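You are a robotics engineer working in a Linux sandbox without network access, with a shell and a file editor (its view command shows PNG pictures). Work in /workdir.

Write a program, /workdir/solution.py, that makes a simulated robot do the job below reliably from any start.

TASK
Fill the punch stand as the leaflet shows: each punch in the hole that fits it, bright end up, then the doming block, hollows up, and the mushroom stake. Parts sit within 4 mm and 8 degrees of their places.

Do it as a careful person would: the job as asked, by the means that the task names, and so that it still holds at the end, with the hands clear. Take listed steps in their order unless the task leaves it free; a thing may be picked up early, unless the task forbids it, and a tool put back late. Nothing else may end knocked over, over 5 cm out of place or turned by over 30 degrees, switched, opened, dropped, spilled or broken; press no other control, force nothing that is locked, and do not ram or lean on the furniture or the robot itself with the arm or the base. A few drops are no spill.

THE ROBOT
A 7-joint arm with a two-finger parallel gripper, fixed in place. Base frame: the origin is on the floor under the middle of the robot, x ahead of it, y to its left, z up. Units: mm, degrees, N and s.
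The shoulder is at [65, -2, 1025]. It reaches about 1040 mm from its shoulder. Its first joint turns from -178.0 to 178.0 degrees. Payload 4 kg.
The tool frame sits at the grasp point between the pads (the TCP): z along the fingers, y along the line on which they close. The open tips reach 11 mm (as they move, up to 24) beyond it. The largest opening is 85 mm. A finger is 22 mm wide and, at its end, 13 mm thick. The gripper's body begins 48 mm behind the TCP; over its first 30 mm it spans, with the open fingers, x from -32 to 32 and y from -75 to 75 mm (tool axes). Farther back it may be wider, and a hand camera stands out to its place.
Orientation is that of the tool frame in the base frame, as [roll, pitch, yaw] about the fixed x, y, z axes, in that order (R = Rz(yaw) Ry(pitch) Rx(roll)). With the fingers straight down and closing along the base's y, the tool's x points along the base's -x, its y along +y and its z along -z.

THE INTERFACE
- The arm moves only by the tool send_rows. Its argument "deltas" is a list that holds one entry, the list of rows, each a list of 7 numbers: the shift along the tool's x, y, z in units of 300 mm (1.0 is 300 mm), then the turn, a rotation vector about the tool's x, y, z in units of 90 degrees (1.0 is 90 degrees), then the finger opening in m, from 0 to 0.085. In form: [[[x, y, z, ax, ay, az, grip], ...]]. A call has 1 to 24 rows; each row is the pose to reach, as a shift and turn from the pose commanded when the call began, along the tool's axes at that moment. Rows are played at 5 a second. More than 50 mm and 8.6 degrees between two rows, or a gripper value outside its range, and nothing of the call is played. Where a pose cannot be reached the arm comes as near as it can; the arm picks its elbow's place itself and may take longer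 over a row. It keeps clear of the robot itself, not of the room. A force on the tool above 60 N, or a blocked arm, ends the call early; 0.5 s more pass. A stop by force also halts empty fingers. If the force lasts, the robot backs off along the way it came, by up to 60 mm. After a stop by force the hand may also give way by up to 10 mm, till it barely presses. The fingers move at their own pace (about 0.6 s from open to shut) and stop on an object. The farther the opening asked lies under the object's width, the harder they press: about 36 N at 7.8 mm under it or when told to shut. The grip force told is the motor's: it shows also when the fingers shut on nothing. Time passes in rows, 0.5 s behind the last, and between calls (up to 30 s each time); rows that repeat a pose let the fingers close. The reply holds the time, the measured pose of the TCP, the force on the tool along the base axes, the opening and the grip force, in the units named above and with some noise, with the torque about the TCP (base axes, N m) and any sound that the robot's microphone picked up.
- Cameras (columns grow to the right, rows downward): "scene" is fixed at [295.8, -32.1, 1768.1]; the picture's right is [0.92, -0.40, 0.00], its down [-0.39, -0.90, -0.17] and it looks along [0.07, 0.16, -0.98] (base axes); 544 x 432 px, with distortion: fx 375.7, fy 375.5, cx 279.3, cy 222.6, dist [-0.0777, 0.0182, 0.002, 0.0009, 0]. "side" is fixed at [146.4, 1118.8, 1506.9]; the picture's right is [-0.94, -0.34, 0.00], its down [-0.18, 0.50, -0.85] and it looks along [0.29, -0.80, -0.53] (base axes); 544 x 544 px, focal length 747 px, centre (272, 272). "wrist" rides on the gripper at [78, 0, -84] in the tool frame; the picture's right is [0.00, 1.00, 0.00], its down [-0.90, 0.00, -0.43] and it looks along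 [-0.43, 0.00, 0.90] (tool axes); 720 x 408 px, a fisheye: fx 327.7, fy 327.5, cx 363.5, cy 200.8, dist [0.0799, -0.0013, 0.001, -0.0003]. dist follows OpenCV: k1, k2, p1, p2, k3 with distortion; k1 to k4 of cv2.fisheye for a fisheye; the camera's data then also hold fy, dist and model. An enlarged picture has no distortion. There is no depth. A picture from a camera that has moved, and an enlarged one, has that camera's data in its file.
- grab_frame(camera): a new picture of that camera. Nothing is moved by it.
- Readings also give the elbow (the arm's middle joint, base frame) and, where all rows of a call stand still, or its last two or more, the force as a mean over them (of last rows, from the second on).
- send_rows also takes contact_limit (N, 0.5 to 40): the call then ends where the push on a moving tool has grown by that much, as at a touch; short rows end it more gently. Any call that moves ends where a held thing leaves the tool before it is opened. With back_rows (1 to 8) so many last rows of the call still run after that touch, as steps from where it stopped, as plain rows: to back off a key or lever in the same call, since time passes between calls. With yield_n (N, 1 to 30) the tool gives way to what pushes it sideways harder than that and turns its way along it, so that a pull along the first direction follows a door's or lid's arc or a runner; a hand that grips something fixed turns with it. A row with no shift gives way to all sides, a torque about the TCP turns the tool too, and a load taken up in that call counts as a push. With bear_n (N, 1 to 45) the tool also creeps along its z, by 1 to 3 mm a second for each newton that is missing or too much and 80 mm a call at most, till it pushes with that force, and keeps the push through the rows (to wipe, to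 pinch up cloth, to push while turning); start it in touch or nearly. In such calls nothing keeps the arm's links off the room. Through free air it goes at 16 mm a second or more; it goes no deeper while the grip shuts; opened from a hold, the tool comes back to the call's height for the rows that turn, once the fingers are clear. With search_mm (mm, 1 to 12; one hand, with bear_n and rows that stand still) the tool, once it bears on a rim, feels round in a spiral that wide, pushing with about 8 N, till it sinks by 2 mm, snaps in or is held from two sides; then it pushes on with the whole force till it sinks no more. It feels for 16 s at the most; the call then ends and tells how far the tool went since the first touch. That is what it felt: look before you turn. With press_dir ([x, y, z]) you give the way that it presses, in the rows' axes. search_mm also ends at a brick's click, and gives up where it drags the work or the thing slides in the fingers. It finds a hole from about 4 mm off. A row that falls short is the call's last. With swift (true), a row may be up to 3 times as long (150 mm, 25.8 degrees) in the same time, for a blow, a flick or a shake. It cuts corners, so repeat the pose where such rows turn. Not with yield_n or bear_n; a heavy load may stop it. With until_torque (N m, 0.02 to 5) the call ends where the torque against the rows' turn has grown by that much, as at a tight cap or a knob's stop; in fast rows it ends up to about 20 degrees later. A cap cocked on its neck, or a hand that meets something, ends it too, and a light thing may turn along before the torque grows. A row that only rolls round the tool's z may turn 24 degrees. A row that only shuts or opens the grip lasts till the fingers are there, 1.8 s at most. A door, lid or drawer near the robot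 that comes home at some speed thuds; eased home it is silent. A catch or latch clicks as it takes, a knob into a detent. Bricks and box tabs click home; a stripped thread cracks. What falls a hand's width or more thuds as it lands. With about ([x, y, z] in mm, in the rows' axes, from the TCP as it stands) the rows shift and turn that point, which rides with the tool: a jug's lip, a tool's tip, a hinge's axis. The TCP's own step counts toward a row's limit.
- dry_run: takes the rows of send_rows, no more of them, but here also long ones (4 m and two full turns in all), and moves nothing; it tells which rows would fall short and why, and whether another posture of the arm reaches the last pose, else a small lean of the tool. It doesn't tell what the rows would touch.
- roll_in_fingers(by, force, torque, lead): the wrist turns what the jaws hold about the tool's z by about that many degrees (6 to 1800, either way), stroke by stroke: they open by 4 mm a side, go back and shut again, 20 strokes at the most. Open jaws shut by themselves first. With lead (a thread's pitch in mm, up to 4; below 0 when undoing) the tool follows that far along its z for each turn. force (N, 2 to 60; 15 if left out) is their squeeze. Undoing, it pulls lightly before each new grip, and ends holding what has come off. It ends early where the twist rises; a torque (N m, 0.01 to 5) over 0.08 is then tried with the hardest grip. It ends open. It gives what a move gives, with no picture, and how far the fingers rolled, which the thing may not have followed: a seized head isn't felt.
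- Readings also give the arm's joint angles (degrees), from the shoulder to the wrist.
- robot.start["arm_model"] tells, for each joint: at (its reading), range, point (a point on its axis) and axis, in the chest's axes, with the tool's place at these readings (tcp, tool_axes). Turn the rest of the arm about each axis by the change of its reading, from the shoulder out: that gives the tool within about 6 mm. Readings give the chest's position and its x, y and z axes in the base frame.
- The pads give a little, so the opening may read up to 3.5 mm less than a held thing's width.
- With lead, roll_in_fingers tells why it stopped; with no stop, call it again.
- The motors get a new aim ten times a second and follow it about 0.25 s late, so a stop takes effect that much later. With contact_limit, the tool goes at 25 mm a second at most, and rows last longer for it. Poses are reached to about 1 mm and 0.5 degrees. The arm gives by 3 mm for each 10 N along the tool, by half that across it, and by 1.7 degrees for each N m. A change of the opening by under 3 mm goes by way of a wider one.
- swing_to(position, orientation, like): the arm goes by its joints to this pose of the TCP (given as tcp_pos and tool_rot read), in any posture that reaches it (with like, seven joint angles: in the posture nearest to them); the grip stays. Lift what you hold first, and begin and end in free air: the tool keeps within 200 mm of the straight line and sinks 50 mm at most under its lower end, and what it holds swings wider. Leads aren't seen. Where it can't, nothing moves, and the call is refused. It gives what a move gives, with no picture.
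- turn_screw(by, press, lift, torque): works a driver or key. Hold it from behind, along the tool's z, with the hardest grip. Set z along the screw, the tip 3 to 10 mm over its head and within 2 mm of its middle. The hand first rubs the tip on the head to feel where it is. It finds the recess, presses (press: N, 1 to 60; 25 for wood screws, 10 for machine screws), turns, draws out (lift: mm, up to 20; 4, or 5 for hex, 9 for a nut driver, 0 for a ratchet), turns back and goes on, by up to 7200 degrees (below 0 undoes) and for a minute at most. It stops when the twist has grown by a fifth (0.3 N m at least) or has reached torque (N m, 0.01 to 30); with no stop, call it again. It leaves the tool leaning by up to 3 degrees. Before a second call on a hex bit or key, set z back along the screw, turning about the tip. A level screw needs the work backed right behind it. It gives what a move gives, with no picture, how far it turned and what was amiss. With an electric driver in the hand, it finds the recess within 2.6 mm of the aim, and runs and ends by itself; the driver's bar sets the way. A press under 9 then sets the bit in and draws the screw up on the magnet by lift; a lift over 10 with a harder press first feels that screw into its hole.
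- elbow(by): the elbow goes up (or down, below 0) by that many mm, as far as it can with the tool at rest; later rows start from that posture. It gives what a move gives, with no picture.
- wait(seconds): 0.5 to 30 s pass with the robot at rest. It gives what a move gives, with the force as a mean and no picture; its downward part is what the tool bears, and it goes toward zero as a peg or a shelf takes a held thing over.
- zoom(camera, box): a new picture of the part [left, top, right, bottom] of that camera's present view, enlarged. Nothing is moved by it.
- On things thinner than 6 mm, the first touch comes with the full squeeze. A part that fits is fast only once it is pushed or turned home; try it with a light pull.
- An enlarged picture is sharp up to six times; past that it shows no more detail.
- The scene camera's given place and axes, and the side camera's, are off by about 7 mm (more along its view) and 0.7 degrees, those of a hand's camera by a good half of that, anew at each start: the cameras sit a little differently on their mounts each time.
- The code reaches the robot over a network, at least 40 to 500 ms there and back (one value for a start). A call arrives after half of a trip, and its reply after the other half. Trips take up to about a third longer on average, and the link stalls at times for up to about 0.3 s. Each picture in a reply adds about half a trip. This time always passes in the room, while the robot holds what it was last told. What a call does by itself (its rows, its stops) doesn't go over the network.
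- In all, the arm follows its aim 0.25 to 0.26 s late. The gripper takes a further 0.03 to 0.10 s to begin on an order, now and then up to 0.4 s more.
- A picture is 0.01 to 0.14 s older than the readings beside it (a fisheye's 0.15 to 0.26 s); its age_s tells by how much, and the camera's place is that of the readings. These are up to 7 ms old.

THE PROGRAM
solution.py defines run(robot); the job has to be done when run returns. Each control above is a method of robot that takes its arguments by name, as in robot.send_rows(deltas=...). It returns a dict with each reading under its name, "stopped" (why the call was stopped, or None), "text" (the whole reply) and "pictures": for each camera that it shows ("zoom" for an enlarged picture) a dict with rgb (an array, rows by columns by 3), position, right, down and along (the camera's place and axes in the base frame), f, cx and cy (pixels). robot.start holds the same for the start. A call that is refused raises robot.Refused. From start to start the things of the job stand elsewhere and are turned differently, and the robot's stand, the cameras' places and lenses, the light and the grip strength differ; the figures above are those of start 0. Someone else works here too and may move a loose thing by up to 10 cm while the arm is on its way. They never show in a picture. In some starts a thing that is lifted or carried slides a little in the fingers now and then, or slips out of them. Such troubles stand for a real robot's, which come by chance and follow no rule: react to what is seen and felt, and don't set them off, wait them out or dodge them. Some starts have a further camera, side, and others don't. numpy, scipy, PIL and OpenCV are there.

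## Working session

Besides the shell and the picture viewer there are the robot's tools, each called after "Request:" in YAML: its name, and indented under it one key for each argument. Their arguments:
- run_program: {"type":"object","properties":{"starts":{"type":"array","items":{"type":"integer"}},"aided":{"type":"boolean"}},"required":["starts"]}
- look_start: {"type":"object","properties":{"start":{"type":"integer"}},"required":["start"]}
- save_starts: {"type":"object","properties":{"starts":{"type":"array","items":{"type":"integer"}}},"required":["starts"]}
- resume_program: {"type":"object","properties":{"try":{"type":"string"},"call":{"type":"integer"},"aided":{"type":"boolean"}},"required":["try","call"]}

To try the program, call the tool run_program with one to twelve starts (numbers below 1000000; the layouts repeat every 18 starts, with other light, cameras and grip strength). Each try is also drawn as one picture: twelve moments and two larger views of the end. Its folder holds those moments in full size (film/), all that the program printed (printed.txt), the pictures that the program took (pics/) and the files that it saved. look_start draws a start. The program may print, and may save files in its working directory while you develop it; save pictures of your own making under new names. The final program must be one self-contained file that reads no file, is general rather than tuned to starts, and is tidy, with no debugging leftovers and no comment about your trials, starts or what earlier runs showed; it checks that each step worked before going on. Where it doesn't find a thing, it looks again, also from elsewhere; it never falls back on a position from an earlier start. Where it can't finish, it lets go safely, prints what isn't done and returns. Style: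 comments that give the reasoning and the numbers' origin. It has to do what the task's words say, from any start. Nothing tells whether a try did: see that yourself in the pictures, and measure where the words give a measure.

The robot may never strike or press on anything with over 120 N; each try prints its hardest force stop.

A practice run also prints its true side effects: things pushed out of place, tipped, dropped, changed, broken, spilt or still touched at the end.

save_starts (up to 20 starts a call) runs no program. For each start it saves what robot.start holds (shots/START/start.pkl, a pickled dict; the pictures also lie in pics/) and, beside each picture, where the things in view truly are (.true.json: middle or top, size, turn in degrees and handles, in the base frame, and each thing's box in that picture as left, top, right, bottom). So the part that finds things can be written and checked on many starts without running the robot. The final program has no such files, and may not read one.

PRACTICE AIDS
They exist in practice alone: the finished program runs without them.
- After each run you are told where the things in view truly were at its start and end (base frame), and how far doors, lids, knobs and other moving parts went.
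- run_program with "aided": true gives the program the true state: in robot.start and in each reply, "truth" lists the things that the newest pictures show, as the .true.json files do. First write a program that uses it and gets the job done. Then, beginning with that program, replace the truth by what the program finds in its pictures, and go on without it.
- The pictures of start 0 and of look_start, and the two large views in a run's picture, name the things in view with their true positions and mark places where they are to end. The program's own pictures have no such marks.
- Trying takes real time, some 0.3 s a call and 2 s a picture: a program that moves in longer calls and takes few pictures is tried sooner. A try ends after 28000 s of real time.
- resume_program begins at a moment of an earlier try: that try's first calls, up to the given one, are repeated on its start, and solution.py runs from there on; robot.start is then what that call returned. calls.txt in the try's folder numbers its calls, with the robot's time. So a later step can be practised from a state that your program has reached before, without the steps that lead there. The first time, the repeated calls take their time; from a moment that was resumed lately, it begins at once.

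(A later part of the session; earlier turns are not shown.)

```bash
cd /workdir && cat src/a_geometry.py src/b_parts.py
```

```text
"""Fill the punch stand as its leaflet shows.

The scene camera gives a first idea of where the work board lies.  All else is
seen with the wrist camera, whose mounting error is first fitted on the stand.
Each part is then found, gripped, measured in the fingers, lowered into its
hole by touch and looked at again.  Punches lie flat but must end upright, so
they are gripped on a slant; where the arm cannot reach both ends of that move,
the part is first put down on a rest (a rack or the mat) for a better grip.

Units are mm, degrees and N.  A pose is a 4 x 4 matrix.  The sizes of the board,
the stand and the parts are measurements of the things themselves; those of the
hand come from the gripper's data and its pictures.
"""
from collections import Counter, namedtuple
from contextlib import suppress
from itertools import product

import cv2
import numpy as np
from numpy.linalg import inv, norm
from scipy.ndimage import gaussian_filter1d
from scipy.spatial.transform import Rotation


class Setback(Exception):
    """A step did not work out; the part in question is taken up afresh."""


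class Refusal(Setback):
    """The robot would not run a control; nothing has moved."""


class Slip(Setback):
    """The part has left the fingers."""


# What can end a step early; numpy and OpenCV raise their errors on pictures with nothing usable in them.
MISHAPS = (Setback, ValueError, cv2.error)


# ---------------------------------------------------------------- geometry

def shift(x=0.0, y=0.0, z=0.0):
    pose = np.eye(4)
    pose[:3, 3] = x, y, z
    return pose


def turn(x=0.0, y=0.0, z=0.0):
    """The turn by this rotation vector."""
    pose = np.eye(4)
    pose[:3, :3] = Rotation.from_rotvec([x, y, z], degrees=True).as_matrix()
    return pose


def carry(pose, points):
    """Points given in the pose's frame, in the frame that the pose is given in."""
    return points @ pose[:3, :3].T + pose[:3, 3]


def difference(start, end):
    """Shift and rotation vector from one pose to another, in the first one's axes."""
    step = inv(start) @ end
    return step[:3, 3], Rotation.from_matrix(step[:3, :3]).as_rotvec(degrees=True)


def heading(vector):
    return np.degrees(np.arctan2(vector[1], vector[0]))


def ring(radius, z, count=32):
    angle = np.arange(count) * 2 * np.pi / count
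    return np.c_[radius * np.cos(angle), radius * np.sin(angle), np.full(count, z)]


def oblong(x0, x1, y0, y1, z):
    return np.array([[x0, y0, z], [x1, y0, z], [x1, y1, z], [x0, y1, z]], float)


def centred(length, width, z):
    return oblong(-length / 2, length / 2, -width / 2, width / 2, z)


def dome(radius, height, z, lowest=0):
    """Rings on an ellipsoid about z, from the latitude `lowest` up to its pole."""
    return np.vstack([ring(radius * np.cos(a), z + height * np.sin(a))
                      for a in np.radians(np.arange(lowest, 90, 10))])


def skin(bottom, top, step):
    """Points about `step` apart on the surface of the solid between two oblongs."""
    sides = (bottom[1] - bottom[0], bottom[3] - bottom[0], top[0] - bottom[0])
    a, b, c = np.meshgrid(*[np.linspace(0, 1, int(np.ceil(norm(s) / step)) + 1) for s in sides])
    outside = (a % 1 == 0) | (b % 1 == 0) | (c % 1 == 0)
    a, b, c = (v[outside][:, None] for v in (a, b, c))
    low, high = (q[0] + a * (q[1] - q[0]) + b * (q[3] - q[0]) for q in (bottom, top))
    return low + c * (high - low)


# ---------------------------------------------------------------- the hand

FULL_OPENING = 85.0
PAD_HALF_WIDTH = 11.0
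WRIST = np.array([0, 0, -309.0])    # the middle of the wrist joint in the tool frame, from the arm model
# The wrist camera in the tool frame; its axes are right, down and along.
CAMERA = shift(77.0, 0.0, -84.2) @ turn(y=-25.45) @ turn(z=90)


def fingertip(opening):
    """How far the tips reach past the TCP: 11 open, 24 shut, on links 57.5 long."""
    return np.sqrt(57.5 ** 2 - (opening / 2 - 5.7) ** 2) - 33


def finger_solids(opening):
    """Pad, knuckle and the two links of both fingers, each as two oblongs."""
    y, z = opening / 2, fingertip(opening)
    one = [(oblong(-11, 11, y, y + 13, z - 38), oblong(-11, 11, y, y + 13, z)),
           (oblong(-14, 14, y + 3, y + 32, z - 46), oblong(-14, 14, y + 3, y + 16, z - 31)),
           (oblong(-20, 20, 6, 20, -78), oblong(-20, 20, y, y + 14, z - 40)),
           (oblong(-14, 14, 48, 72, -94), oblong(-14, 14, y + 16, y + 32, z - 46))]
    return [(a * [1, side, 1], b * [1, side, 1]) for a, b in one for side in (1, -1)]


def hand_points(opening):
    """Surface points of the hand; dense on the pads, which work in narrow places."""
    fingers = [skin(a, b, 3 if i < 2 else 7) for i, (a, b) in enumerate(finger_solids(opening))]
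    palm = skin(centred(64, 76, -95), centred(60, 60, -58), 12)
    socket = skin(oblong(-56, -36, -17, 17, -120), oblong(-56, -36, -17, 17, -77), 9)
    camera = carry(CAMERA, skin(centred(24, 24, -26), centred(24, 24, 0), 8))
    module = skin(oblong(36, 72, -46, 46, -160), oblong(36, 72, -46, 46, -132), 14)
    flange = [ring(42, z, 16) for z in range(-260, -89, 17)]
    wrist = dome(65, 65, 0, -80)[::5] + WRIST
    return np.vstack(fingers + [palm, socket, camera, module, wrist] + flange)


# ---------------------------------------------------------------- the things

# The stand's frame: middle of its top, x toward the row of round holes, z up.
STAND_SIZE = (180.0, 240.0, 45.0)
BOARD_SIZE = (370.0, 740.0, 15.0)
MAT_SIZE = (358.0, 728.0)
BOARD_TOP = 745.0       # first guess of its height; the wrist camera measures it
HOLE_DEPTH, RECESS_DEPTH = 26.0, 10.0
# The board's frame: middle of its top, x away from the robot.  Built onto it are two racks, each of
# two notched rails, and the stake's holder.  These are boxes, given by their low and high corners.
RACKS = np.array([[-54.2, 255.0], [-55.9, -255.0]])
RACK_SIZE = (100.0, 188.0)      # across the punches' length and along the rails
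RAIL_HEIGHT, NOTCH_HEIGHT = 17.6, 14.0
RAILS = [((x + dx - 4, y - 94, 0), (x + dx + 4, y + 94, RAIL_HEIGHT)) for x, y in RACKS for dx in (-19.1, 19.1)]
HOLDER = (72, -253, 0), (118, -207, 24)
HOLDER_TOP = shift(95, -230, 24)
OVERHANG = 39.0         # a racked punch's butt is about this far from the rack's middle
# The leaflet's frame: middle of its front edge on the table.  It stands loose behind the board and leans back.
LEAFLET_SIZE, LEAFLET_LEAN = (316.0, 420.0), 33.0

Grasp = namedtuple('Grasp', 'pose width cost family')


class Part:
    """A loose part.  Its frame: middle of the end that goes down, z up once seated.

    solids   convex point sets that make up its shape
    marks    lines on its surface, as (points, outward normal), that tell its ends apart
    hole     place and rim size in the stand's top; depth is how far it goes in
    twins    turns about z that leave it looking the same
    doubles  turns about its middle that leave its outline much the same, though it then lies differently
    lying    turns that set it down in each of the ways it can come to rest; the first
             `steady` of them are fit for putting it down on the mat
    crest    places along z where it is highest when it lies in the first way
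    grasps   poses of the tool in its frame; `spare` ones only serve to get it out of a tight spot
    """
    colour = 'steel'
    is_round = False
    marks = spare = doubles = ()
    steady = 1

    def __init__(self, name, hole, depth):
        self.name, self.hole, self.depth = name, hole, depth
        self.length = max(s[:, 2].max() for s in self.solids)
        self.width = 2 * max(s[:, 1].max() for s in self.solids)
        self.boxes = [(s.min(0), s.max(0)) for s in self.solids]
        self.points = np.vstack([skin(oblong(a[0], b[0], a[1], b[1], a[2]),
                                      oblong(a[0], b[0], a[1], b[1], b[2]), 6) for a, b in self.boxes])
        self.pose = None    # where it was last seen
        self.sure = False   # whether that was a good look, and it has not been touched since
        self.notch = None   # the middle of the notch that it came from, in the board's frame
        self.failures = Counter()   # by family of grasps
        self.misses = 0     # searches of the whole bench that have not found it

    def middle(self, pose):
        return carry(pose, np.array([0, 0, self.length / 2]))

    def heights(self, pose):
        return carry(pose, np.vstack(self.solids))[:, 2]

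    def laid(self, place, lying):
        """Its pose when it lies in this way on a level surface, with its middle over the place."""
        pose = place @ lying @ shift(z=-self.length / 2)
        return shift(z=place[2, 3] - self.heights(pose).min()) @ pose

    def departure(self, pose, other):
        """By how many mm and degrees two poses differ, at the part's middle."""
        return norm(difference(*(one @ shift(z=self.length / 2) for one in (pose, other))), axis=1)

    def is_near(self, pose, other, distance, angle):
        return (self.departure(pose, other) < (distance, angle)).all()

    def look_alikes(self, pose):
        return [pose @ shift(z=self.length / 2) @ double @ shift(z=-self.length / 2) for double in self.doubles]

    def placed_boxes(self):
        return [] if self.pose is None else [(self.pose, low, high) for low, high in self.boxes]

    def upright(self, pose):
        """Of the poses that look like this one, the one that is nearest to the first way of lying."""
        return max((pose @ twin for twin in self.twins), key=lambda p: p[2, 1] / 2 - p[2, 0])

    def seats(self, stand):
        return [stand @ shift(*self.hole[:2], -self.depth) @ twin for twin in self.twins]


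def slanted(angle, flipped):
    """The tool closing along y, its fingers `angle` off -z; flipped puts the camera on the far side."""
    return turn(y=180 - angle) @ turn(z=0 if flipped else 180)


class Punch(Part):
    crest = (20, 35, 50)

    def list_grasps(self, rolls, angles, feet):
        """Grips across the shank; at angles under 90 the hand leans toward the bright end.

        `foot` is how near the fingers come to the butt, `past` how far their tips
        pass the axis.  Both should be large, but the rails and the board limit them.
        """
        grasps = []
        for roll, angle, flipped in product(rolls, angles, (False, True)):
            sin, cos = np.sin(np.radians(angle)), abs(np.cos(np.radians(angle)))
            thick, width = self.shank if roll % 180 == 0 else self.shank[::-1]
            hand = slanted(angle, flipped) @ shift(z=-fingertip(width))
            for foot, past in product(feet, (16, 13, 10, 8, 6, 4, 2, 0)):
                pose = turn(z=roll) @ shift(past - PAD_HALF_WIDTH * cos, 0, foot + PAD_HALF_WIDTH * sin) @ hand
                # A round shank touches the pads along its middle only, a flat one over its whole side.
                depth = past - PAD_HALF_WIDTH * cos / 2 + (0 if self.is_round else thick / 2)
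                # Unflipped, the camera looks down along the punch at its hole.
                cost = abs(30 - foot) / 15 + (max(0, 14 - depth) / 6) ** 2 + 0.8 * flipped
                if depth > 1:
                    grasps.append(Grasp(pose, width, cost, (roll, angle, flipped, angle >= 90 and foot)))
        return grasps


class DomingPunch(Punch):
    is_round = True
    twins = [turn(z=a) for a in range(0, 360, 20)]
    lying = [turn(y=90)]

    def __init__(self, name, length, shank, ball, hole_y):
        r, neck, centre = shank / 2, 0.31 * shank, length - ball / 2
        self.solids = [np.vstack([ring(r - 1.6, 0), ring(r, 1.6), ring(r, 60.5), ring(neck, 66)]),
                       np.vstack([ring(neck, 66), ring(neck, centre)]),
                       dome(ball / 2, ball / 2, centre, -85)]
        self.shank = (shank, shank)
        # At a flatter angle the ball would be caught between the fingers' links.
        self.grasps = self.list_grasps((0, 180), (55, 60, 64, 68, 72, 90), range(20, 37, 2))
        self.spare = self.list_grasps((0, 20, -20, 40, -40), (60, 90, 120), (-10, -4, 4, 12, 20, 28, 38, 47))
        super().__init__(name, (47.15, hole_y, shank + 4.4), HOLE_DEPTH)

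    def upright(self, pose):
        return pose @ turn(z=heading(-pose[2])) if abs(pose[2, 2]) < 0.9 else pose


class FlatPunch(Punch):
    twins = [turn(), turn(z=180)]
    # The last two are canted, with one side in a notch and the other on the rail.
    doubles = [turn(x=180), turn(z=90), turn(x=180) @ turn(z=90), turn(z=18), turn(z=-18)]

    def __init__(self, name, length, shank, edge, hole_y, rim):
        thick, wide = self.shank = shank
        shoulder = length - 22      # the bright, ground end is 22 long
        self.solids = [np.vstack([centred(thick - 3, wide - 3, 0), centred(thick, wide, 1.5),
                                  centred(thick, wide, shoulder), centred(*edge, length)])]
        corners = centred(thick, wide, shoulder)
        self.marks = [(np.linspace(corners[i], corners[(i + 1) % 4], 10)[1:-1], np.array(normal))
                      for i, normal in enumerate(([0, -1, 0], [1, 0, 0], [0, 1, 0], [-1, 0, 0]))]
        self.lying = [turn(y=90), turn(y=90) @ turn(z=90)]
        rolls = range(0, 360, 90)
        self.grasps = self.list_grasps(rolls, (24, 26, 28, 31, *range(35, 61, 5), 64, 68, 72, 90), range(20, 37, 2))
        self.spare = self.list_grasps(rolls, (40, 60, 90, 120, 140), (-10, -4, 4, 12, 20, 28, 38, 46, 55))
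        super().__init__(name, (0.0, hole_y, thick + 2.6, rim), HOLE_DEPTH)

    def upright(self, pose):
        """If it lies all but level, the rest of its slant is the camera's error."""
        pose = super().upright(pose) @ shift(z=self.length / 2)
        for lying in self.lying:
            level = shift(*pose[:3, 3]) @ turn(z=heading(pose[:3, 2])) @ lying
            if norm(difference(pose, level)[1]) < 3:
                pose = level
        return pose @ shift(z=-self.length / 2)


class Block(Part):
    colour = 'brass'
    twins = [turn()]    # the leaflet has the largest hollow at the front left
    doubles = [turn(z=90), turn(z=180), turn(z=270)]
    lying = [turn()] + [turn(y=90) @ turn(z=a) for a in range(0, 360, 90)] + [turn(y=180)]
    steady, crest = 5, (13,)

    def __init__(self, name):
        self.solids = [np.vstack([centred(49.5, 49.5, 0), centred(49.5, 49.5, 25.5)])]
        hollows = ((-9, 9, 12.6), (12.3, -12.3, 10), (-14.3, -14.3, 8), (14.2, 14.2, 6.1))
        self.marks = [(ring(r, 26, int(3 * r)) + [x, y, 0], np.array([0, 0, 1])) for x, y, r in hollows]
        self.grasps = [Grasp(shift(z=13) @ turn(z=roll) @ slanted(angle, flipped) @ shift(z=past - fingertip(50)),
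                             50, min(angle, 45) / 45 + (6 - past) / 6, (roll, angle, flipped))
                       for roll in range(0, 360, 90) for angle in (0, 15, 30, 45, 90, 135, 180)
                       for flipped in (False, True) for past in (6, 2, -2, -5)]
        super().__init__(name, (-49.8, 52.2, 53.8, 55.2), RECESS_DEPTH)


class Stake(Part):
    twins = [turn(z=a) for a in range(0, 360, 90)]
    doubles = [turn(z=a) for a in (22, 45, 68)]
    # On its side it rests on the rim of its head and the end of its tang.  It can also stand on either end.
    lying = [turn(y=79) @ turn(z=a) for a in (0, 30, 60)] + [turn(), turn(y=180)]
    crest = (72,)

    def __init__(self, name):
        self.solids = [np.vstack([centred(13, 13, 0), centred(16, 16, 1.5), centred(16, 16, 27)]),
                       np.vstack([ring(13, 27), ring(13, 31), ring(9.2, 36)]),
                       np.vstack([ring(9.2, 36), ring(9.2, 59)]),
                       np.vstack([ring(9.2, 59), ring(20, 68), dome(21, 8.5, 77)])]
        # The rim of its head is best held in the middle of the pads, 18 behind their tips.
        self.grasps = [Grasp(turn(z=roll) @ shift(z=72) @ slanted(angle, flipped) @ shift(z=past - fingertip(42)), 42,
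                             (angle > 0) + abs((roll + 45) % 90 - 45) / 45 + (18 - past) / 16, (roll, angle, flipped))
                       for roll in range(0, 360, 15) for angle in (0, 30, 45, 80)
                       for flipped in (False, True) for past in (18, 10)]
        # Across the neck, the fingers need less room; they fit between collar and head only if nearly square to it.
        self.spare = [Grasp(turn(z=roll) @ shift(z=48) @ slanted(angle, flipped) @ shift(z=past - fingertip(18)),
                            18, abs(angle - 90) / 15 + (9 - past) / 5, (roll, angle, flipped))
                      for roll in range(0, 360, 15) for angle in (75, 90, 105)
                      for flipped in (False, True) for past in (9, 4)]
        # Standing on its head it is taken by the tang, with the pads' corners short of the collar.
        self.spare += [Grasp(turn(z=roll) @ shift(z=11) @ slanted(angle, flipped) @ shift(z=7 - fingertip(16)),
                             16, 1, (roll, angle, flipped))
                       for roll in range(0, 360, 90) for angle in (120, 135) for flipped in (False, True)]
        super().__init__(name, (-49.8, -55.25, 19.3, 20.5), HOLE_DEPTH)


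def parts_in_order():
    """The parts in the leaflet's order."""
    return [DomingPunch('tiny doming punch', 85, 10, 13, 85.3),
            DomingPunch('small doming punch', 88, 13, 17, 32.0),
            DomingPunch('medium doming punch', 92, 16, 21, -25.1),
            DomingPunch('big doming punch', 98, 20, 26, -85.4),
            FlatPunch('narrow liner', 85, (9, 9), (0.6, 8.1), 90.3, 13.5),
            FlatPunch('wide liner', 90, (13, 13), (0.6, 11.7), 39.75, 16.7),
            FlatPunch('slim planisher', 85, (7, 16), (2.4, 16), -14.6, 19.7),
            FlatPunch('broad planisher', 90, (9, 22), (3.5, 22), -75.3, 26.5),
            Block('doming block'),
            Stake('mushroom stake')]


class Fixture:
    """The stand, the board or the leaflet as the camera sees it: lines that show from above."""
    solids, length = (), 0

    def __init__(self, oblongs, others=()):
        lines = [np.linspace(a, b, int(np.clip(norm(b - a) / 3, 4, 40)) + 2)[1:-1]
                 for corners in oblongs for a, b in zip(corners, np.roll(corners, 1, 0))]
        self.marks = [(line, np.array([0, 0, 1])) for line in lines + list(others)]


class Obstacles:
    """Boxes, each given as (pose, low corner, high corner)."""

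    def __init__(self, boxes):
        self.frames = np.array([inv(pose @ shift(*np.add(a, b) / 2)) for pose, a, b in boxes])
        self.halves = np.array([np.subtract(b, a) / 2 for _, a, b in boxes])

    def distance(self, points, far=40.0):
        """The least distance of the points from any box, up to `far`; below 0 inside one."""
        points = np.ascontiguousarray(points.T)
        low, high = points.min(1), points.max(1)
        turns, offsets = self.frames[:, :3, :3], self.frames[:, :3, 3]
        apart = np.abs(turns @ (low + high) / 2 + offsets) - self.halves - np.abs(turns) @ (high - low) / 2
        least = far
        for i in np.flatnonzero(apart.max(1) < far):
            out = np.abs(turns[i] @ points + offsets[i, :, None]) - self.halves[i, :, None]
            worst = out.max(0)
            near = worst < least
            if near.any():
                least = min(least, (norm(np.maximum(out[:, near], 0), axis=0) + np.minimum(worst[near], 0)).min())
        return least

    def hides(self, points, eye):
        """Which of the points lie in or behind a box, seen from `eye`; what rests on a box is not in it."""
        turns, offsets, halves = self.frames[:, :3, :3], self.frames[:, :3, 3:], self.halves[:, :, None] - 1
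        starts = turns @ points.T + offsets
        ways = turns @ eye[:, None] + offsets - starts + 1e-9
        near, far = (-np.copysign(halves, ways) - starts) / ways, (np.copysign(halves, ways) - starts) / ways
        return (np.maximum(near.max(1), 0) < np.minimum(far.min(1), 1)).any(0)
```

```bash
cd /workdir && cat src/c_arm.py src/d_plan.py
```

```text
# ---------------------------------------------------------------- the arm

def pose_of(reading):
    pose = shift(*reading['tcp_pos'])
    pose[:3, :3] = Rotation.from_euler('xyz', reading['tool_rot'], degrees=True).as_matrix()
    return pose


class Kinematics:
    """The arm model from robot.start; every method takes many postures at once."""
    LEVER = 300.0   # mm that count like one radian: the length from the wrist to the TCP

    def __init__(self, start):
        model = start['arm_model']
        chest = np.array(start['chest axes'], float)
        self.at = np.array(model['at'], float)
        self.low, self.high = np.array(model['range'], float).T
        self.axes = np.array(model['axis'], float) @ chest
        self.axes /= norm(self.axes, axis=1)[:, None]
        self.points = np.array(model['point'], float) @ chest + start['chest position']
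        self.tool = pose_of(start)
        self.shoulder = self.points[1]
        self.cross = np.array([np.cross(np.eye(3), axis) for axis in self.axes])
        # Starting points for the solver: elbow up, the wrist any way.
        self.seeds = np.random.default_rng(0).uniform([-50, 10, -80, 30, -170, -100, -170],
                                                      [50, 70, 80, 130, 170, 100, 170], (40, 7))

    def forward(self, postures):
        """Tool poses, and each joint's place and axis."""
        angles = np.radians(postures - self.at)[:, :, None, None]
        turns = np.eye(3) + np.sin(angles) * self.cross + (1 - np.cos(angles)) * (self.cross @ self.cross)
        rotation, offset = np.tile(np.eye(3), (len(postures), 1, 1)), np.zeros((len(postures), 3))
        places, axes = [], []
        for i, point in enumerate(self.points):
            places.append(rotation @ point + offset)
            axes.append(rotation @ self.axes[i])
            rotation = rotation @ turns[:, i]
            offset = places[-1] - rotation @ point
        poses = np.tile(np.eye(4), (len(postures), 1, 1))
        poses[:, :3, :3], poses[:, :3, 3] = rotation, offset
        return poses @ self.tool, np.stack(places, 1), np.stack(axes, 1)

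    def pose(self, posture):
        return self.forward(posture[None])[0][0]

    def solve(self, postures, goals, place_only=False, rounds=25):
        """Damped least squares toward the goal poses: the postures, and how far each still is off."""
        postures = np.array(postures, float)
        size = 3 if place_only else 6
        for _ in range(rounds):
            poses, places, axes = self.forward(postures)
            twist = Rotation.from_matrix(goals[..., :3, :3] @ poses[:, :3, :3].transpose(0, 2, 1)).as_rotvec()
            error = np.c_[goals[..., :3, 3] - poses[:, :3, 3], self.LEVER * twist][:, :size]
            if np.abs(error).max() < 0.05:
                break
            jacobian = np.concatenate([np.cross(axes, poses[:, None, :3, 3] - places), self.LEVER * axes], 2)
            jacobian = jacobian[:, :, :size]
            square = jacobian.transpose(0, 2, 1) @ jacobian + 15.0 ** 2 * np.eye(size)
            step = np.degrees(jacobian @ np.linalg.solve(square, error[:, :, None]))[:, :, 0]
            postures += step / np.maximum(1, np.abs(step).max(1, keepdims=True) / 30)
            if place_only:
                postures = np.clip(postures, self.low + 4, self.high - 4)
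        return postures, norm(error, axis=1)

    def strain(self, postures):
        """A cost for being near a joint's limit, a straight elbow or wrist, or an odd posture."""
        margin = np.minimum(postures - self.low, self.high - postures)
        elbow = self.forward(postures)[1][:, 3] - self.shoulder
        cost = (np.maximum(0, 1 - margin / 20) ** 2).sum(1) * 4 + (postures[:, 2] / 90) ** 2
        cost += 3 * np.maximum(0, 1 - np.abs(postures[:, 5]) / 20) ** 2
        cost += 3 * np.maximum(0, 1 - postures[:, 3] / 35) ** 2
        # The elbow stays high, and ahead of the camera mast on the robot's stand.
        allowed = (margin.min(1) > 4) & (postures[:, 3] > 12) & (elbow[:, 2] > 60) & (elbow[:, 0] > -30)
        return np.where(allowed, cost, np.inf)

    def within_reach(self, pose):
        """Quick test on the wrist's distance from the shoulder, which the elbow's range limits."""
        return 240 < norm(carry(pose, WRIST) - self.shoulder) < 740

    def postures(self, poses, near=None):
        """Postures at poses[0] from which straight moves through the others are possible.

        Gives the postures at the first and at the last pose, and their strains.
        """
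        if not all(self.within_reach(pose) for pose in poses):
            return np.empty((0, 7)), np.empty((0, 7)), np.empty(0)
        seeds = self.seeds + [heading(carry(poses[0], WRIST) - self.shoulder), 0, 0, 0, 0, 0, 0]
        first, off = self.solve(seeds if near is None else np.vstack([seeds, near]), poses[0])
        first = (first + 180) % 360 - 180
        strain = np.where(off < 1, self.strain(first), np.inf)
        last = first
        for pose in poses[1:]:
            before = last
            last, off = self.solve(before, pose, rounds=10)
            smooth = (off < 1) & (np.abs(last - before).max(1) < 30)
            strain = np.maximum(strain, np.where(smooth, self.strain(last), np.inf))
        good = np.isfinite(strain)
        return first[good], last[good], strain[good]


# ---------------------------------------------------------------- planning

GAP = 12.0          # the fingers open this much wider than what they take or leave
STAND_OFF = 60.0    # length of the straight approach and retreat along the fingers
HOVER = 14.0        # a carried part stops this far over the rim or rest it goes to
LEAST_SLOPE = 0.28  # the fingers point down by at least this sine, which keeps the forearm off the bench

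# One carry: the grasp, the pose the part is taken to and whether that is its seat, how far short
# of it the fingers must let go, the postures before the approach and over the goal, and its cost.
Leg = namedtuple('Leg', 'grasp goal seated short before over cost')


def effort(change):
    """A cost for a change of posture; the last joint counts least, as it only rolls the hand."""
    return np.abs(change) @ [1, 1, 1, 1, 1, 1, 0.4] / 300


class Planner:
    """What is known of the bench, and the moves that are free of it."""

    def __init__(self, arm, parts):
        self.arm, self.parts = arm, parts
        self.board = self.stand = self.leaflet = None
        self.hands = {}
        self.dice = np.random.default_rng(0)

    def hand(self, opening):
        opening = round(min(opening, FULL_OPENING))
        if opening not in self.hands:
            self.hands[opening] = hand_points(opening)
        return self.hands[opening]

    # ---- what is in the way

    def bench(self):
        """The table, the board, the leaflet and the wall behind it."""
        length, width, height = np.array(BOARD_SIZE) / [2, 2, 1]
        if self.leaflet is None:
            # Unless it has been measured, all the room is kept free in which it may stand.
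            foot, half = self.board @ shift(length + 8, 0, -height), 340
        else:
            # Its ends are measured to about 4.
            foot, half = self.leaflet @ shift(x=-5), LEAFLET_SIZE[1] / 2 + 5
        return [(self.board, (-length - 120, -900, -200), (500, 900, -height)),
                (self.board, (-length, -width, -height), (length, width, 0)),
                (foot @ turn(y=LEAFLET_LEAN), (0, -half, 0), (200, half, LEAFLET_SIZE[0] + 14)),
                (self.board, (length + 220, -900, 0), (900, 900, 1200))]

    def racks(self):
        return [(self.board, low, high) for low, high in RAILS + [HOLDER]]

    def loose(self, *but):
        """The stand and the parts."""
        length, width, height = np.array(STAND_SIZE) / [2, 2, 1]
        boxes = [] if self.stand is None else [(self.stand, (-length, -width, -height), (length, width, 0))]
        return boxes + [box for part in self.parts if part not in but for box in part.placed_boxes()]

    def screens(self, *but):
        """What may hide something from the camera."""
        return Obstacles(self.bench() + self.racks() + self.loose(*but))

    def obstacles(self, *but):
        """What the hand must keep off.  Past the board's ends there may be other things, up to 60 over it."""
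        free = max([BOARD_SIZE[1] / 2 + 100] + [abs(carry(inv(self.board), part.pose[:3, 3])[1]) + 90
                                                for part in self.parts if part.pose is not None])
        beyond = [(self.board, (-400, y, 0), (500, y + 500, 60)) for y in (free, -free - 500)]
        return Obstacles(self.bench() + self.racks() + self.loose(*but) + beyond)

    def clearance(self, obstacles, opening, poses):
        return min(obstacles.distance(carry(pose, self.hand(opening)), 4) for pose in poses)

    # ---- ways for the arm

    def is_free(self, path, points, obstacles, margin, floor):
        """Whether the hand's points and the arm's links stay clear along straight moves of the joints."""
        steps = [np.linspace(a, b, int(np.abs(b - a).max() / 2.5) + 2)[1:] for a, b in zip(path, path[1:])]
        poses, places, _ = self.arm.forward(np.vstack(steps))
        elbows, wrists = places[:, 3], places[:, 5]
        links = np.vstack([elbows, (elbows + wrists) / 2])
        # The links are 50 in radius; the hand also keeps off the arm's own column.
        hands = np.vstack([poses[:, :3, 3], places[:, 6]])
        if obstacles.distance(links, 70) < 70 or norm(hands[:, :2] - self.arm.points[0, :2], axis=1).min() < 140:
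            return False
        if (poses[:, 2, :3] @ points.T + poses[:, 2, 3:]).min() < floor:
            return False
        return all(obstacles.distance(carry(pose, points), margin) >= margin for pose in poses)

    def route(self, start, end, points, obstacles, loaded, least_rise=0):
        """Postures that lead from one posture to another, or None.

        The joints turn evenly while the TCP is held to a level line, as low as
        is free: that keeps a load over the board and close to it.
        """
        ends = self.arm.forward(np.array([start, end]))[0]
        margin = min(10, min(obstacles.distance(carry(pose, points)) for pose in ends) - 1)
        # Parts may have been moved unseen, so the way does not dip toward the board either.
        floor = min(self.board[2, 3] + 70, min(carry(pose, points)[:, 2].min() for pose in ends) - 3)
        span = np.abs(end - start).max()
        if (not loaded or span < 8) and not least_rise:
            path = np.linspace(start, end, int(span / 60) + 2)
            if self.is_free(path, points, obstacles, margin + 10 * (span > 30 and margin == 10), floor):
                return list(path[1:])
        count = int(max(span / (30 if loaded else 45), norm(ends[1, :3, 3] - ends[0, :3, 3]) / 150)) + 2
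        for rise in least_rise + np.array([0, 30, 60, 100, 150, 220, 300]):
            line = np.linspace(ends[0], ends[1], count)
            line[:, 2, 3] = ends[:, 2, 3].max() + rise
            bends = self.arm.solve(np.linspace(start, end, count), line, place_only=True)[0]
            path = [start]
            for posture in [*bends, end]:
                if np.abs(posture - path[-1]).max() > 1:
                    path.append(posture)
            if len(path) == 1 or self.is_free(path, points, obstacles, margin, floor):
                return path[1:-1] + [end]
        return None

    def vantage(self, target, distance, tilt, yaws, now, earlier=None):
        """A posture in which the camera sees the target about `tilt` from above, heading for one of the `yaws`.

        If an `earlier` place of the camera is given, it is to be well apart from that, so that depth shows.
        """
        wishes = np.array([(t, y) for t in range(-30, 51, 10) for y in range(-180, 180, 30)], float)
        goals = np.array([shift(*target) @ turn(z=y) @ turn(y=180 - t) @ turn(z=90) @ shift(z=-distance)
                          for t, y in wishes]) @ inv(CAMERA)
        hand, obstacles = self.hand(FULL_OPENING), self.obstacles()
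        cost = np.abs(wishes[:, 0] - tilt) / 8
        if yaws is not None:
            cost += np.abs((wishes[:, 1:] - yaws + 180) % 360 - 180).min(1) / 30
        eyes = (goals @ CAMERA)[:, :3, 3]
        if earlier is not None:
            cost += 30 * np.maximum(0, 0.5 - norm(eyes - earlier, axis=1) / distance)
        # The line of sight should be free from 35 before the target on.
        cost += [3 * obstacles.hides((eye * 35 + target * (distance - 35))[None] / distance, eye)[0] for eye in eyes]
        seeds = np.tile([heading(target - self.arm.shoulder), 35, 0, 85, 0, 60, 0], (len(goals), 1))
        seeds[:, 6] = seeds[:, 0] - wishes[:, 1]
        postures, off = self.arm.solve(np.vstack([seeds, np.tile(now, (len(goals), 1))]), np.vstack([goals, goals]))
        postures = (postures + 180) % 360 - 180
        cost = np.tile(cost, 2) + self.arm.strain(postures) + effort(postures - now)
        for i in np.argsort(cost):
            if off[i] < 1 and np.isfinite(cost[i]):
                if obstacles.distance(carry(self.arm.pose(postures[i]), hand)) > 25:
                    return postures[i]
        raise Setback('there is no place to look from')

    # ---- places for the parts

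    def is_seat(self, part, pose):
        """Whether this pose is in the part's hole, within the 4 mm and 8 degrees that are allowed."""
        seat = part.seats(self.stand)[0]
        x, y, z = part.middle(pose) - part.middle(seat)
        # A deep hole holds a punch or the stake upright and aligned, so a lean is the camera's error, as is a
        # reading below the hole's bottom.  The block could stick aslant in its recess, or go in four ways.
        axes, lean = ((0, 2), 5) if isinstance(part, Block) else ((2,), 10)
        return (np.hypot(x, y) < 3.5 and -6 < z < 3
                and all(pose[:3, i] @ seat[:3, i] > np.cos(np.radians(lean)) for i in axes))

    def is_seated(self, part):
        return part.sure and self.is_seat(part, part.pose)

    def likely_poses(self, part):
        """Where a part may well be: in its seat, stuck halfway there, as last seen, or the stake in its holder."""
        poses = [shift(z=part.depth * share) @ part.seats(self.stand)[0] for share in (0, 0.3, 0.6)]
        poses += [] if part.pose is None else [part.pose]
        return poses + [self.board @ HOLDER_TOP @ shift(z=-20)] if isinstance(part, Stake) else poses

    def jams(self, part):
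        """Poses in which a part sticks aslant in the mouth of its hole, or the stake in that of its holder."""
        mouths = [shift(z=part.depth) @ part.seats(self.stand)[0]] + [self.board @ HOLDER_TOP] * isinstance(part, Stake)
        return [mouth @ shift(z=-part.depth / 3) @ turn(*lean)
                for mouth in mouths for angle in (8, 16, 24) for lean in ring(angle, 0, 16)]

    def lift(self, part, pose):
        """How far straight up frees the part from a hole, holder or notch at this pose."""
        depth = 10
        for top, size in ((self.stand, STAND_SIZE), (self.board @ HOLDER_TOP, np.subtract(*HOLDER[::-1]))):
            points = carry(inv(top) @ pose, part.points)
            depth = -points[(np.abs(points[:, :2]) < np.divide(size[:2], 2)).all(1), 2].min(initial=-depth)
        return HOVER + depth

    def berths(self, part):
        """Places on the racks for a punch, as the pose midway between the rails that it lies on and its overhang."""
        if not isinstance(part, Punch):
            return []
        racked = sorted((other for other in self.parts if other.notch is not None), key=lambda p: p.notch[1, 3])
        if part.is_round:
            # Its own notch, or one that a shank at least as wide has left.
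            return [(other.notch, OVERHANG) for other in racked if other.shank[1] >= part.shank[1]]
        # A flat one lies on the rails' tops between two notches.  There, and slid along by 7, the
        # rails leave more room for a slanted grip.
        tops = [(a.notch + b.notch) / 2 @ shift(0, (a.shank[1] - b.shank[1]) / 4, RAIL_HEIGHT - NOTCH_HEIGHT)
                for a, b in zip(racked, racked[1:]) if b.notch[1, 3] - a.notch[1, 3] < 60]
        return list(product(tops, (OVERHANG + 7, OVERHANG)))

    def rests(self, part):
        """Places to put the part down for a new grip; the nearest on the racks come first."""
        things = Obstacles(self.loose(part))
        berths = [(self.board @ place, overhang) for place, overhang in self.berths(part)]
        for place, overhang in sorted(berths, key=lambda berth: norm(berth[0][:3, 3] - part.pose[:3, 3])):
            for way, (lying, height) in product((0, 180), zip(part.lying, part.shank)):
                rest = place @ shift(z=height / 2) @ turn(z=way) @ lying @ shift(z=-overhang)
                if things.distance(carry(rest, part.points)) > 8:
                    yield rest
        # What does not roll can also go on the mat, at the roomiest spot of either half.
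        things = Obstacles(self.racks() + self.loose(part))
        for lying, side in () if part.is_round else product(part.lying[:part.steady], (1, -1)):
            spots = [self.board @ shift(x, side * y) for x in range(-130, 131, 20) for y in range(0, 321, 20)]
            spot = max(spots, key=lambda s: things.distance(carry(s, ring(1, 15, 3)), 80)
                       - norm(s[:2, 3] - self.arm.shoulder[:2]) / 20)
            for way in range(0, 360, 45):
                rest = part.laid(spot @ turn(z=way), lying)
                if things.distance(carry(rest, part.points)) > 8:
                    yield rest

    # ---- carries

    def grips(self, part, grasps, source, obstacles):
        """The best free grasp of each family on the part lying at `source`, with its cost."""
        best = {}
        for grasp in sorted(grasps, key=lambda g: g.cost):
            pick = source @ grasp.pose
            cost, known = grasp.cost + 1.5 * part.failures[grasp.family], best.get(grasp.family, (np.inf,))[0]
            if pick[2, 2] > -LEAST_SLOPE or cost >= known or not self.arm.within_reach(pick):
                continue
            # A few of the hand's points rule out most grasps quickly.
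            if obstacles.distance(carry(pick, self.hand(grasp.width + GAP)[::11]), 1) < 1:
                continue
            room = self.clearance(obstacles, grasp.width + GAP, [pick])
            if room >= 1:
                room = min(room, self.clearance(obstacles, grasp.width, [pick]),
                           self.clearance(obstacles, grasp.width + GAP, [pick @ shift(z=-d) for d in (12, 25, 45)]))
            cost += max(0, 2.5 - room) ** 2
            if room >= 1 and cost < known:
                best[grasp.family] = cost, grasp
        return list(best.values())

    def shortfall(self, part, grasp, goal, seated, obstacles, held):
        """How far above `goal` the part must be let go for the hand to stay free, or None.

        With half of its depth in the hole a part is guided, and slides the rest of the way.
        A plan keeps 1.5 to spare, which may be used up once the part is `held` and measured.
        """
        opening = grasp.width + GAP
        for spare in (1.5, 0) if held else (1.5,):
            for short in np.arange(0, (part.depth / 2 + 3 if seated else 8) - 2 * spare, 2.0):
                place = shift(z=short) @ goal @ grasp.pose
                if self.clearance(obstacles, opening, [place]) >= spare + seated:
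                    way = [shift(z=20) @ place, shift(z=40) @ place, place @ shift(z=-20), place @ shift(z=-STAND_OFF)]
                    if self.clearance(obstacles, opening, way) >= spare:
                        return short
                    break
        return None

    def leg(self, part, source, grips, goals, seated, now, held=False):
        """The best carry from `source` to one of the goals, or None; `held` says that the part is in the hand."""
        obstacles = self.obstacles(part)
        options = []
        for (cost, grasp), goal in product(grips, goals):
            place = goal @ grasp.pose
            if place[2, 2] < -LEAST_SLOPE and self.arm.within_reach(place):
                options.append((cost + norm(difference(source, goal)[1]) / 150, grasp, goal))
        least, best, picks = np.inf, None, {}
        for cost, grasp, goal in sorted(options, key=lambda option: option[0]):
            if cost >= least:
                break
            if grasp.family not in picks:
                pick = source @ grasp.pose
                way = [pick @ shift(z=-STAND_OFF), pick, shift(z=self.lift(part, source)) @ pick]
                picks[grasp.family] = (now[None], now[None], np.zeros(1)) if held else self.arm.postures(way, now)
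            before, lifted, pick_strain = picks[grasp.family]
            short = self.shortfall(part, grasp, goal, seated, obstacles, held) if len(before) else None
            if short is None:
                continue
            place = shift(z=short) @ goal @ grasp.pose
            way = [shift(z=self.lift(part, goal)) @ goal @ grasp.pose, place, place @ shift(z=-STAND_OFF)]
            over, _, place_strain = self.arm.postures(way, lifted[np.argsort(pick_strain)[:12]])
            if not len(over):
                continue
            travel = effort(lifted[:, None] - over) + effort(before - now)[:, None] / 4
            total = cost + short / (10 if seated else 2) + pick_strain[:, None] + place_strain + travel
            points = np.vstack([self.hand(grasp.width), carry(inv(grasp.pose), part.points)])
            for i, j in zip(*np.unravel_index(np.argsort(total, None)[:24:4], total.shape)):
                if total[i, j] < least and self.route(lifted[i], over[j], points, obstacles, True) is not None:
                    least, best = total[i, j], Leg(grasp, goal, seated, short, before[i], over[j], total[i, j])
        return best

    def plan(self, part, now, held=None, direct=True):
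        """The next carry for this part; `held` is the grasp on it, if it is in the hand already.

        Best is straight to its seat, then to a rest from which it can be seated, then to any other rest.
        """
        obstacles, seats = self.obstacles(part), part.seats(self.stand)
        if part.is_round and not held and abs(part.pose[2, 2]) > 0.9:
            # Standing, it looks the same from all sides; it is taken from the one that has most room.
            part.pose = max((part.pose @ twin for twin in part.twins[:9]),
                            key=lambda pose: len(self.grips(part, part.grasps, pose, obstacles)))
        grips = [(0, held)] if held else self.grips(part, part.grasps, part.pose, obstacles)
        leg = self.leg(part, part.pose, grips, seats, True, now, bool(held)) if direct else None
        if leg is not None:
            return leg
        if not held:
            grips += [(cost + 1, grasp._replace(family=(*grasp.family, 'spare')))
                      for cost, grasp in self.grips(part, part.spare, part.pose, obstacles)]
        twins = [turn(z=a) for a in range(-40, 41, 20)] if part.is_round else part.twins
        ways, detours = [], []
        for rest in self.rests(part) if grips else ():
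            if not held and norm(carry(rest, part.points) - carry(part.pose, part.points), axis=1).max() < 5:
                continue
            leg = self.leg(part, part.pose, grips, [rest @ twin for twin in twins], False, now, bool(held))
            if leg is None:
                continue
            detours.append(leg)
            sequel = self.leg(part, rest, self.grips(part, part.grasps, rest, obstacles), seats, True, leg.over)
            # The second carry counts double: it must still be possible with the part a little off its rest.
            ways += [(leg.cost + 2 * sequel.cost, leg)] if sequel else []
            # Easy carries cost about 3 each.  The longer the search takes, the more may be paid.
            if any(cost < 9 + len(ways) for cost, _ in ways):
                break
        if ways:
            return min(ways, key=lambda way: way[0])[1]
        if not detours:
            raise Setback('the arm cannot take it anywhere from where it is')
        # A random choice keeps the part from going back and forth between the same two rests.
        return detours[self.dice.integers(len(detours))]

    def blockers(self, part):
        """The neighbours that keep the fingers from a part: first those that alone do so, then the nearest."""
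        def is_free_without(*others):
            return bool(self.grips(part, [*part.grasps, *part.spare], part.pose, self.obstacles(part, *others)))

        gaps = {other: Obstacles(other.placed_boxes()).distance(carry(part.pose, part.points), 60)
                for other in self.parts if other is not part and other.sure}
        near = [other for other in gaps if gaps[other] < 60]
        return sorted(near, key=lambda p: (not is_free_without(p), gaps[p])) if is_free_without(*near) else []

    def drags(self, part):
        """Level shifts, shortest first, that slide a part to where it can be gripped from above."""
        obstacles, middle, axis = self.obstacles(part), part.middle(part.pose), heading(part.pose[:3, 2])
        # If it leans on something, it will fall flat.
        flat = part.laid(shift(*middle[:2], part.heights(part.pose).min()) @ turn(z=axis), part.lying[0])
        grasps = [grasp for grasp in [*part.grasps, *part.spare] if (flat @ grasp.pose)[2, 2] < -0.95]
        # It has to stay on what it lies on; of the table, only a strip of 45 round the board is certain.
        table = self.board, (-230, -415, -50), (230, 415, -BOARD_SIZE[2])
        floors = Obstacles([table, self.bench()[1], *self.loose(*self.parts)])
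        under = ring(15, part.heights(part.pose).min() - 4, 4) + [*middle[:2], 0]
        points = carry(part.pose, part.points) + [0, 0, 3]
        scrape = min(0, obstacles.distance(points)) - 1.5
        ways = [axis, axis + 180, *heading(self.board[:3, 0]) + np.arange(0, 360, 45)]
        for length, way in product(range(25, 180, 15), ways):
            # Across its axis, a round one would roll out from under the fingers.
            if part.is_round and abs(np.cos(np.radians(way - axis))) < 0.9:
                continue
            ahead = turn(z=way)[:3, 0]
            if (floors.hides(under + length * ahead, middle + [0, 0, 1e4]).all()
                    and all(obstacles.distance(points + gone * ahead) > scrape for gone in range(5, length + 10, 5))
                    and self.grips(part, grasps, shift(*length * ahead) @ flat, obstacles)):
                yield (length + 8) * ahead      # the part lags behind the hand, which gives sideways

    def press(self, part, step, now):
        """The pose of the shut fingers on top of a part, to drag it by `step`, and the posture over that; or None."""
        obstacles, side = self.obstacles(part), turn(z=heading(part.pose[:3, 2]))[:3, 1]
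        level = shift(z=part.heights(part.pose).max() + fingertip(0))
        # Pressed ahead of its middle, the part trails straight.  The tips are 22 by 26, so they may be 8 off its axis.
        spots = sorted(carry(part.pose, np.outer(part.crest, [0, 0, 1])), key=lambda spot: -spot @ step)
        for off, spot, yaw in product((0, 4, -4, 8, -8), spots, heading(self.board[:3, 0]) + np.arange(0, 360, 45)):
            pose = level @ shift(*(spot + off * side)[:2]) @ turn(z=yaw) @ turn(y=180)
            way = [shift(z=STAND_OFF) @ pose] + [shift(*share * step) @ pose for share in np.linspace(0, 1, 12)]
            if self.clearance(obstacles, 0, way) > 1.5:
                postures, _, strain = self.arm.postures(way[::2], now)
                if len(postures):
                    return pose, postures[(strain + effort(postures - now)).argmin()]
        return None
```

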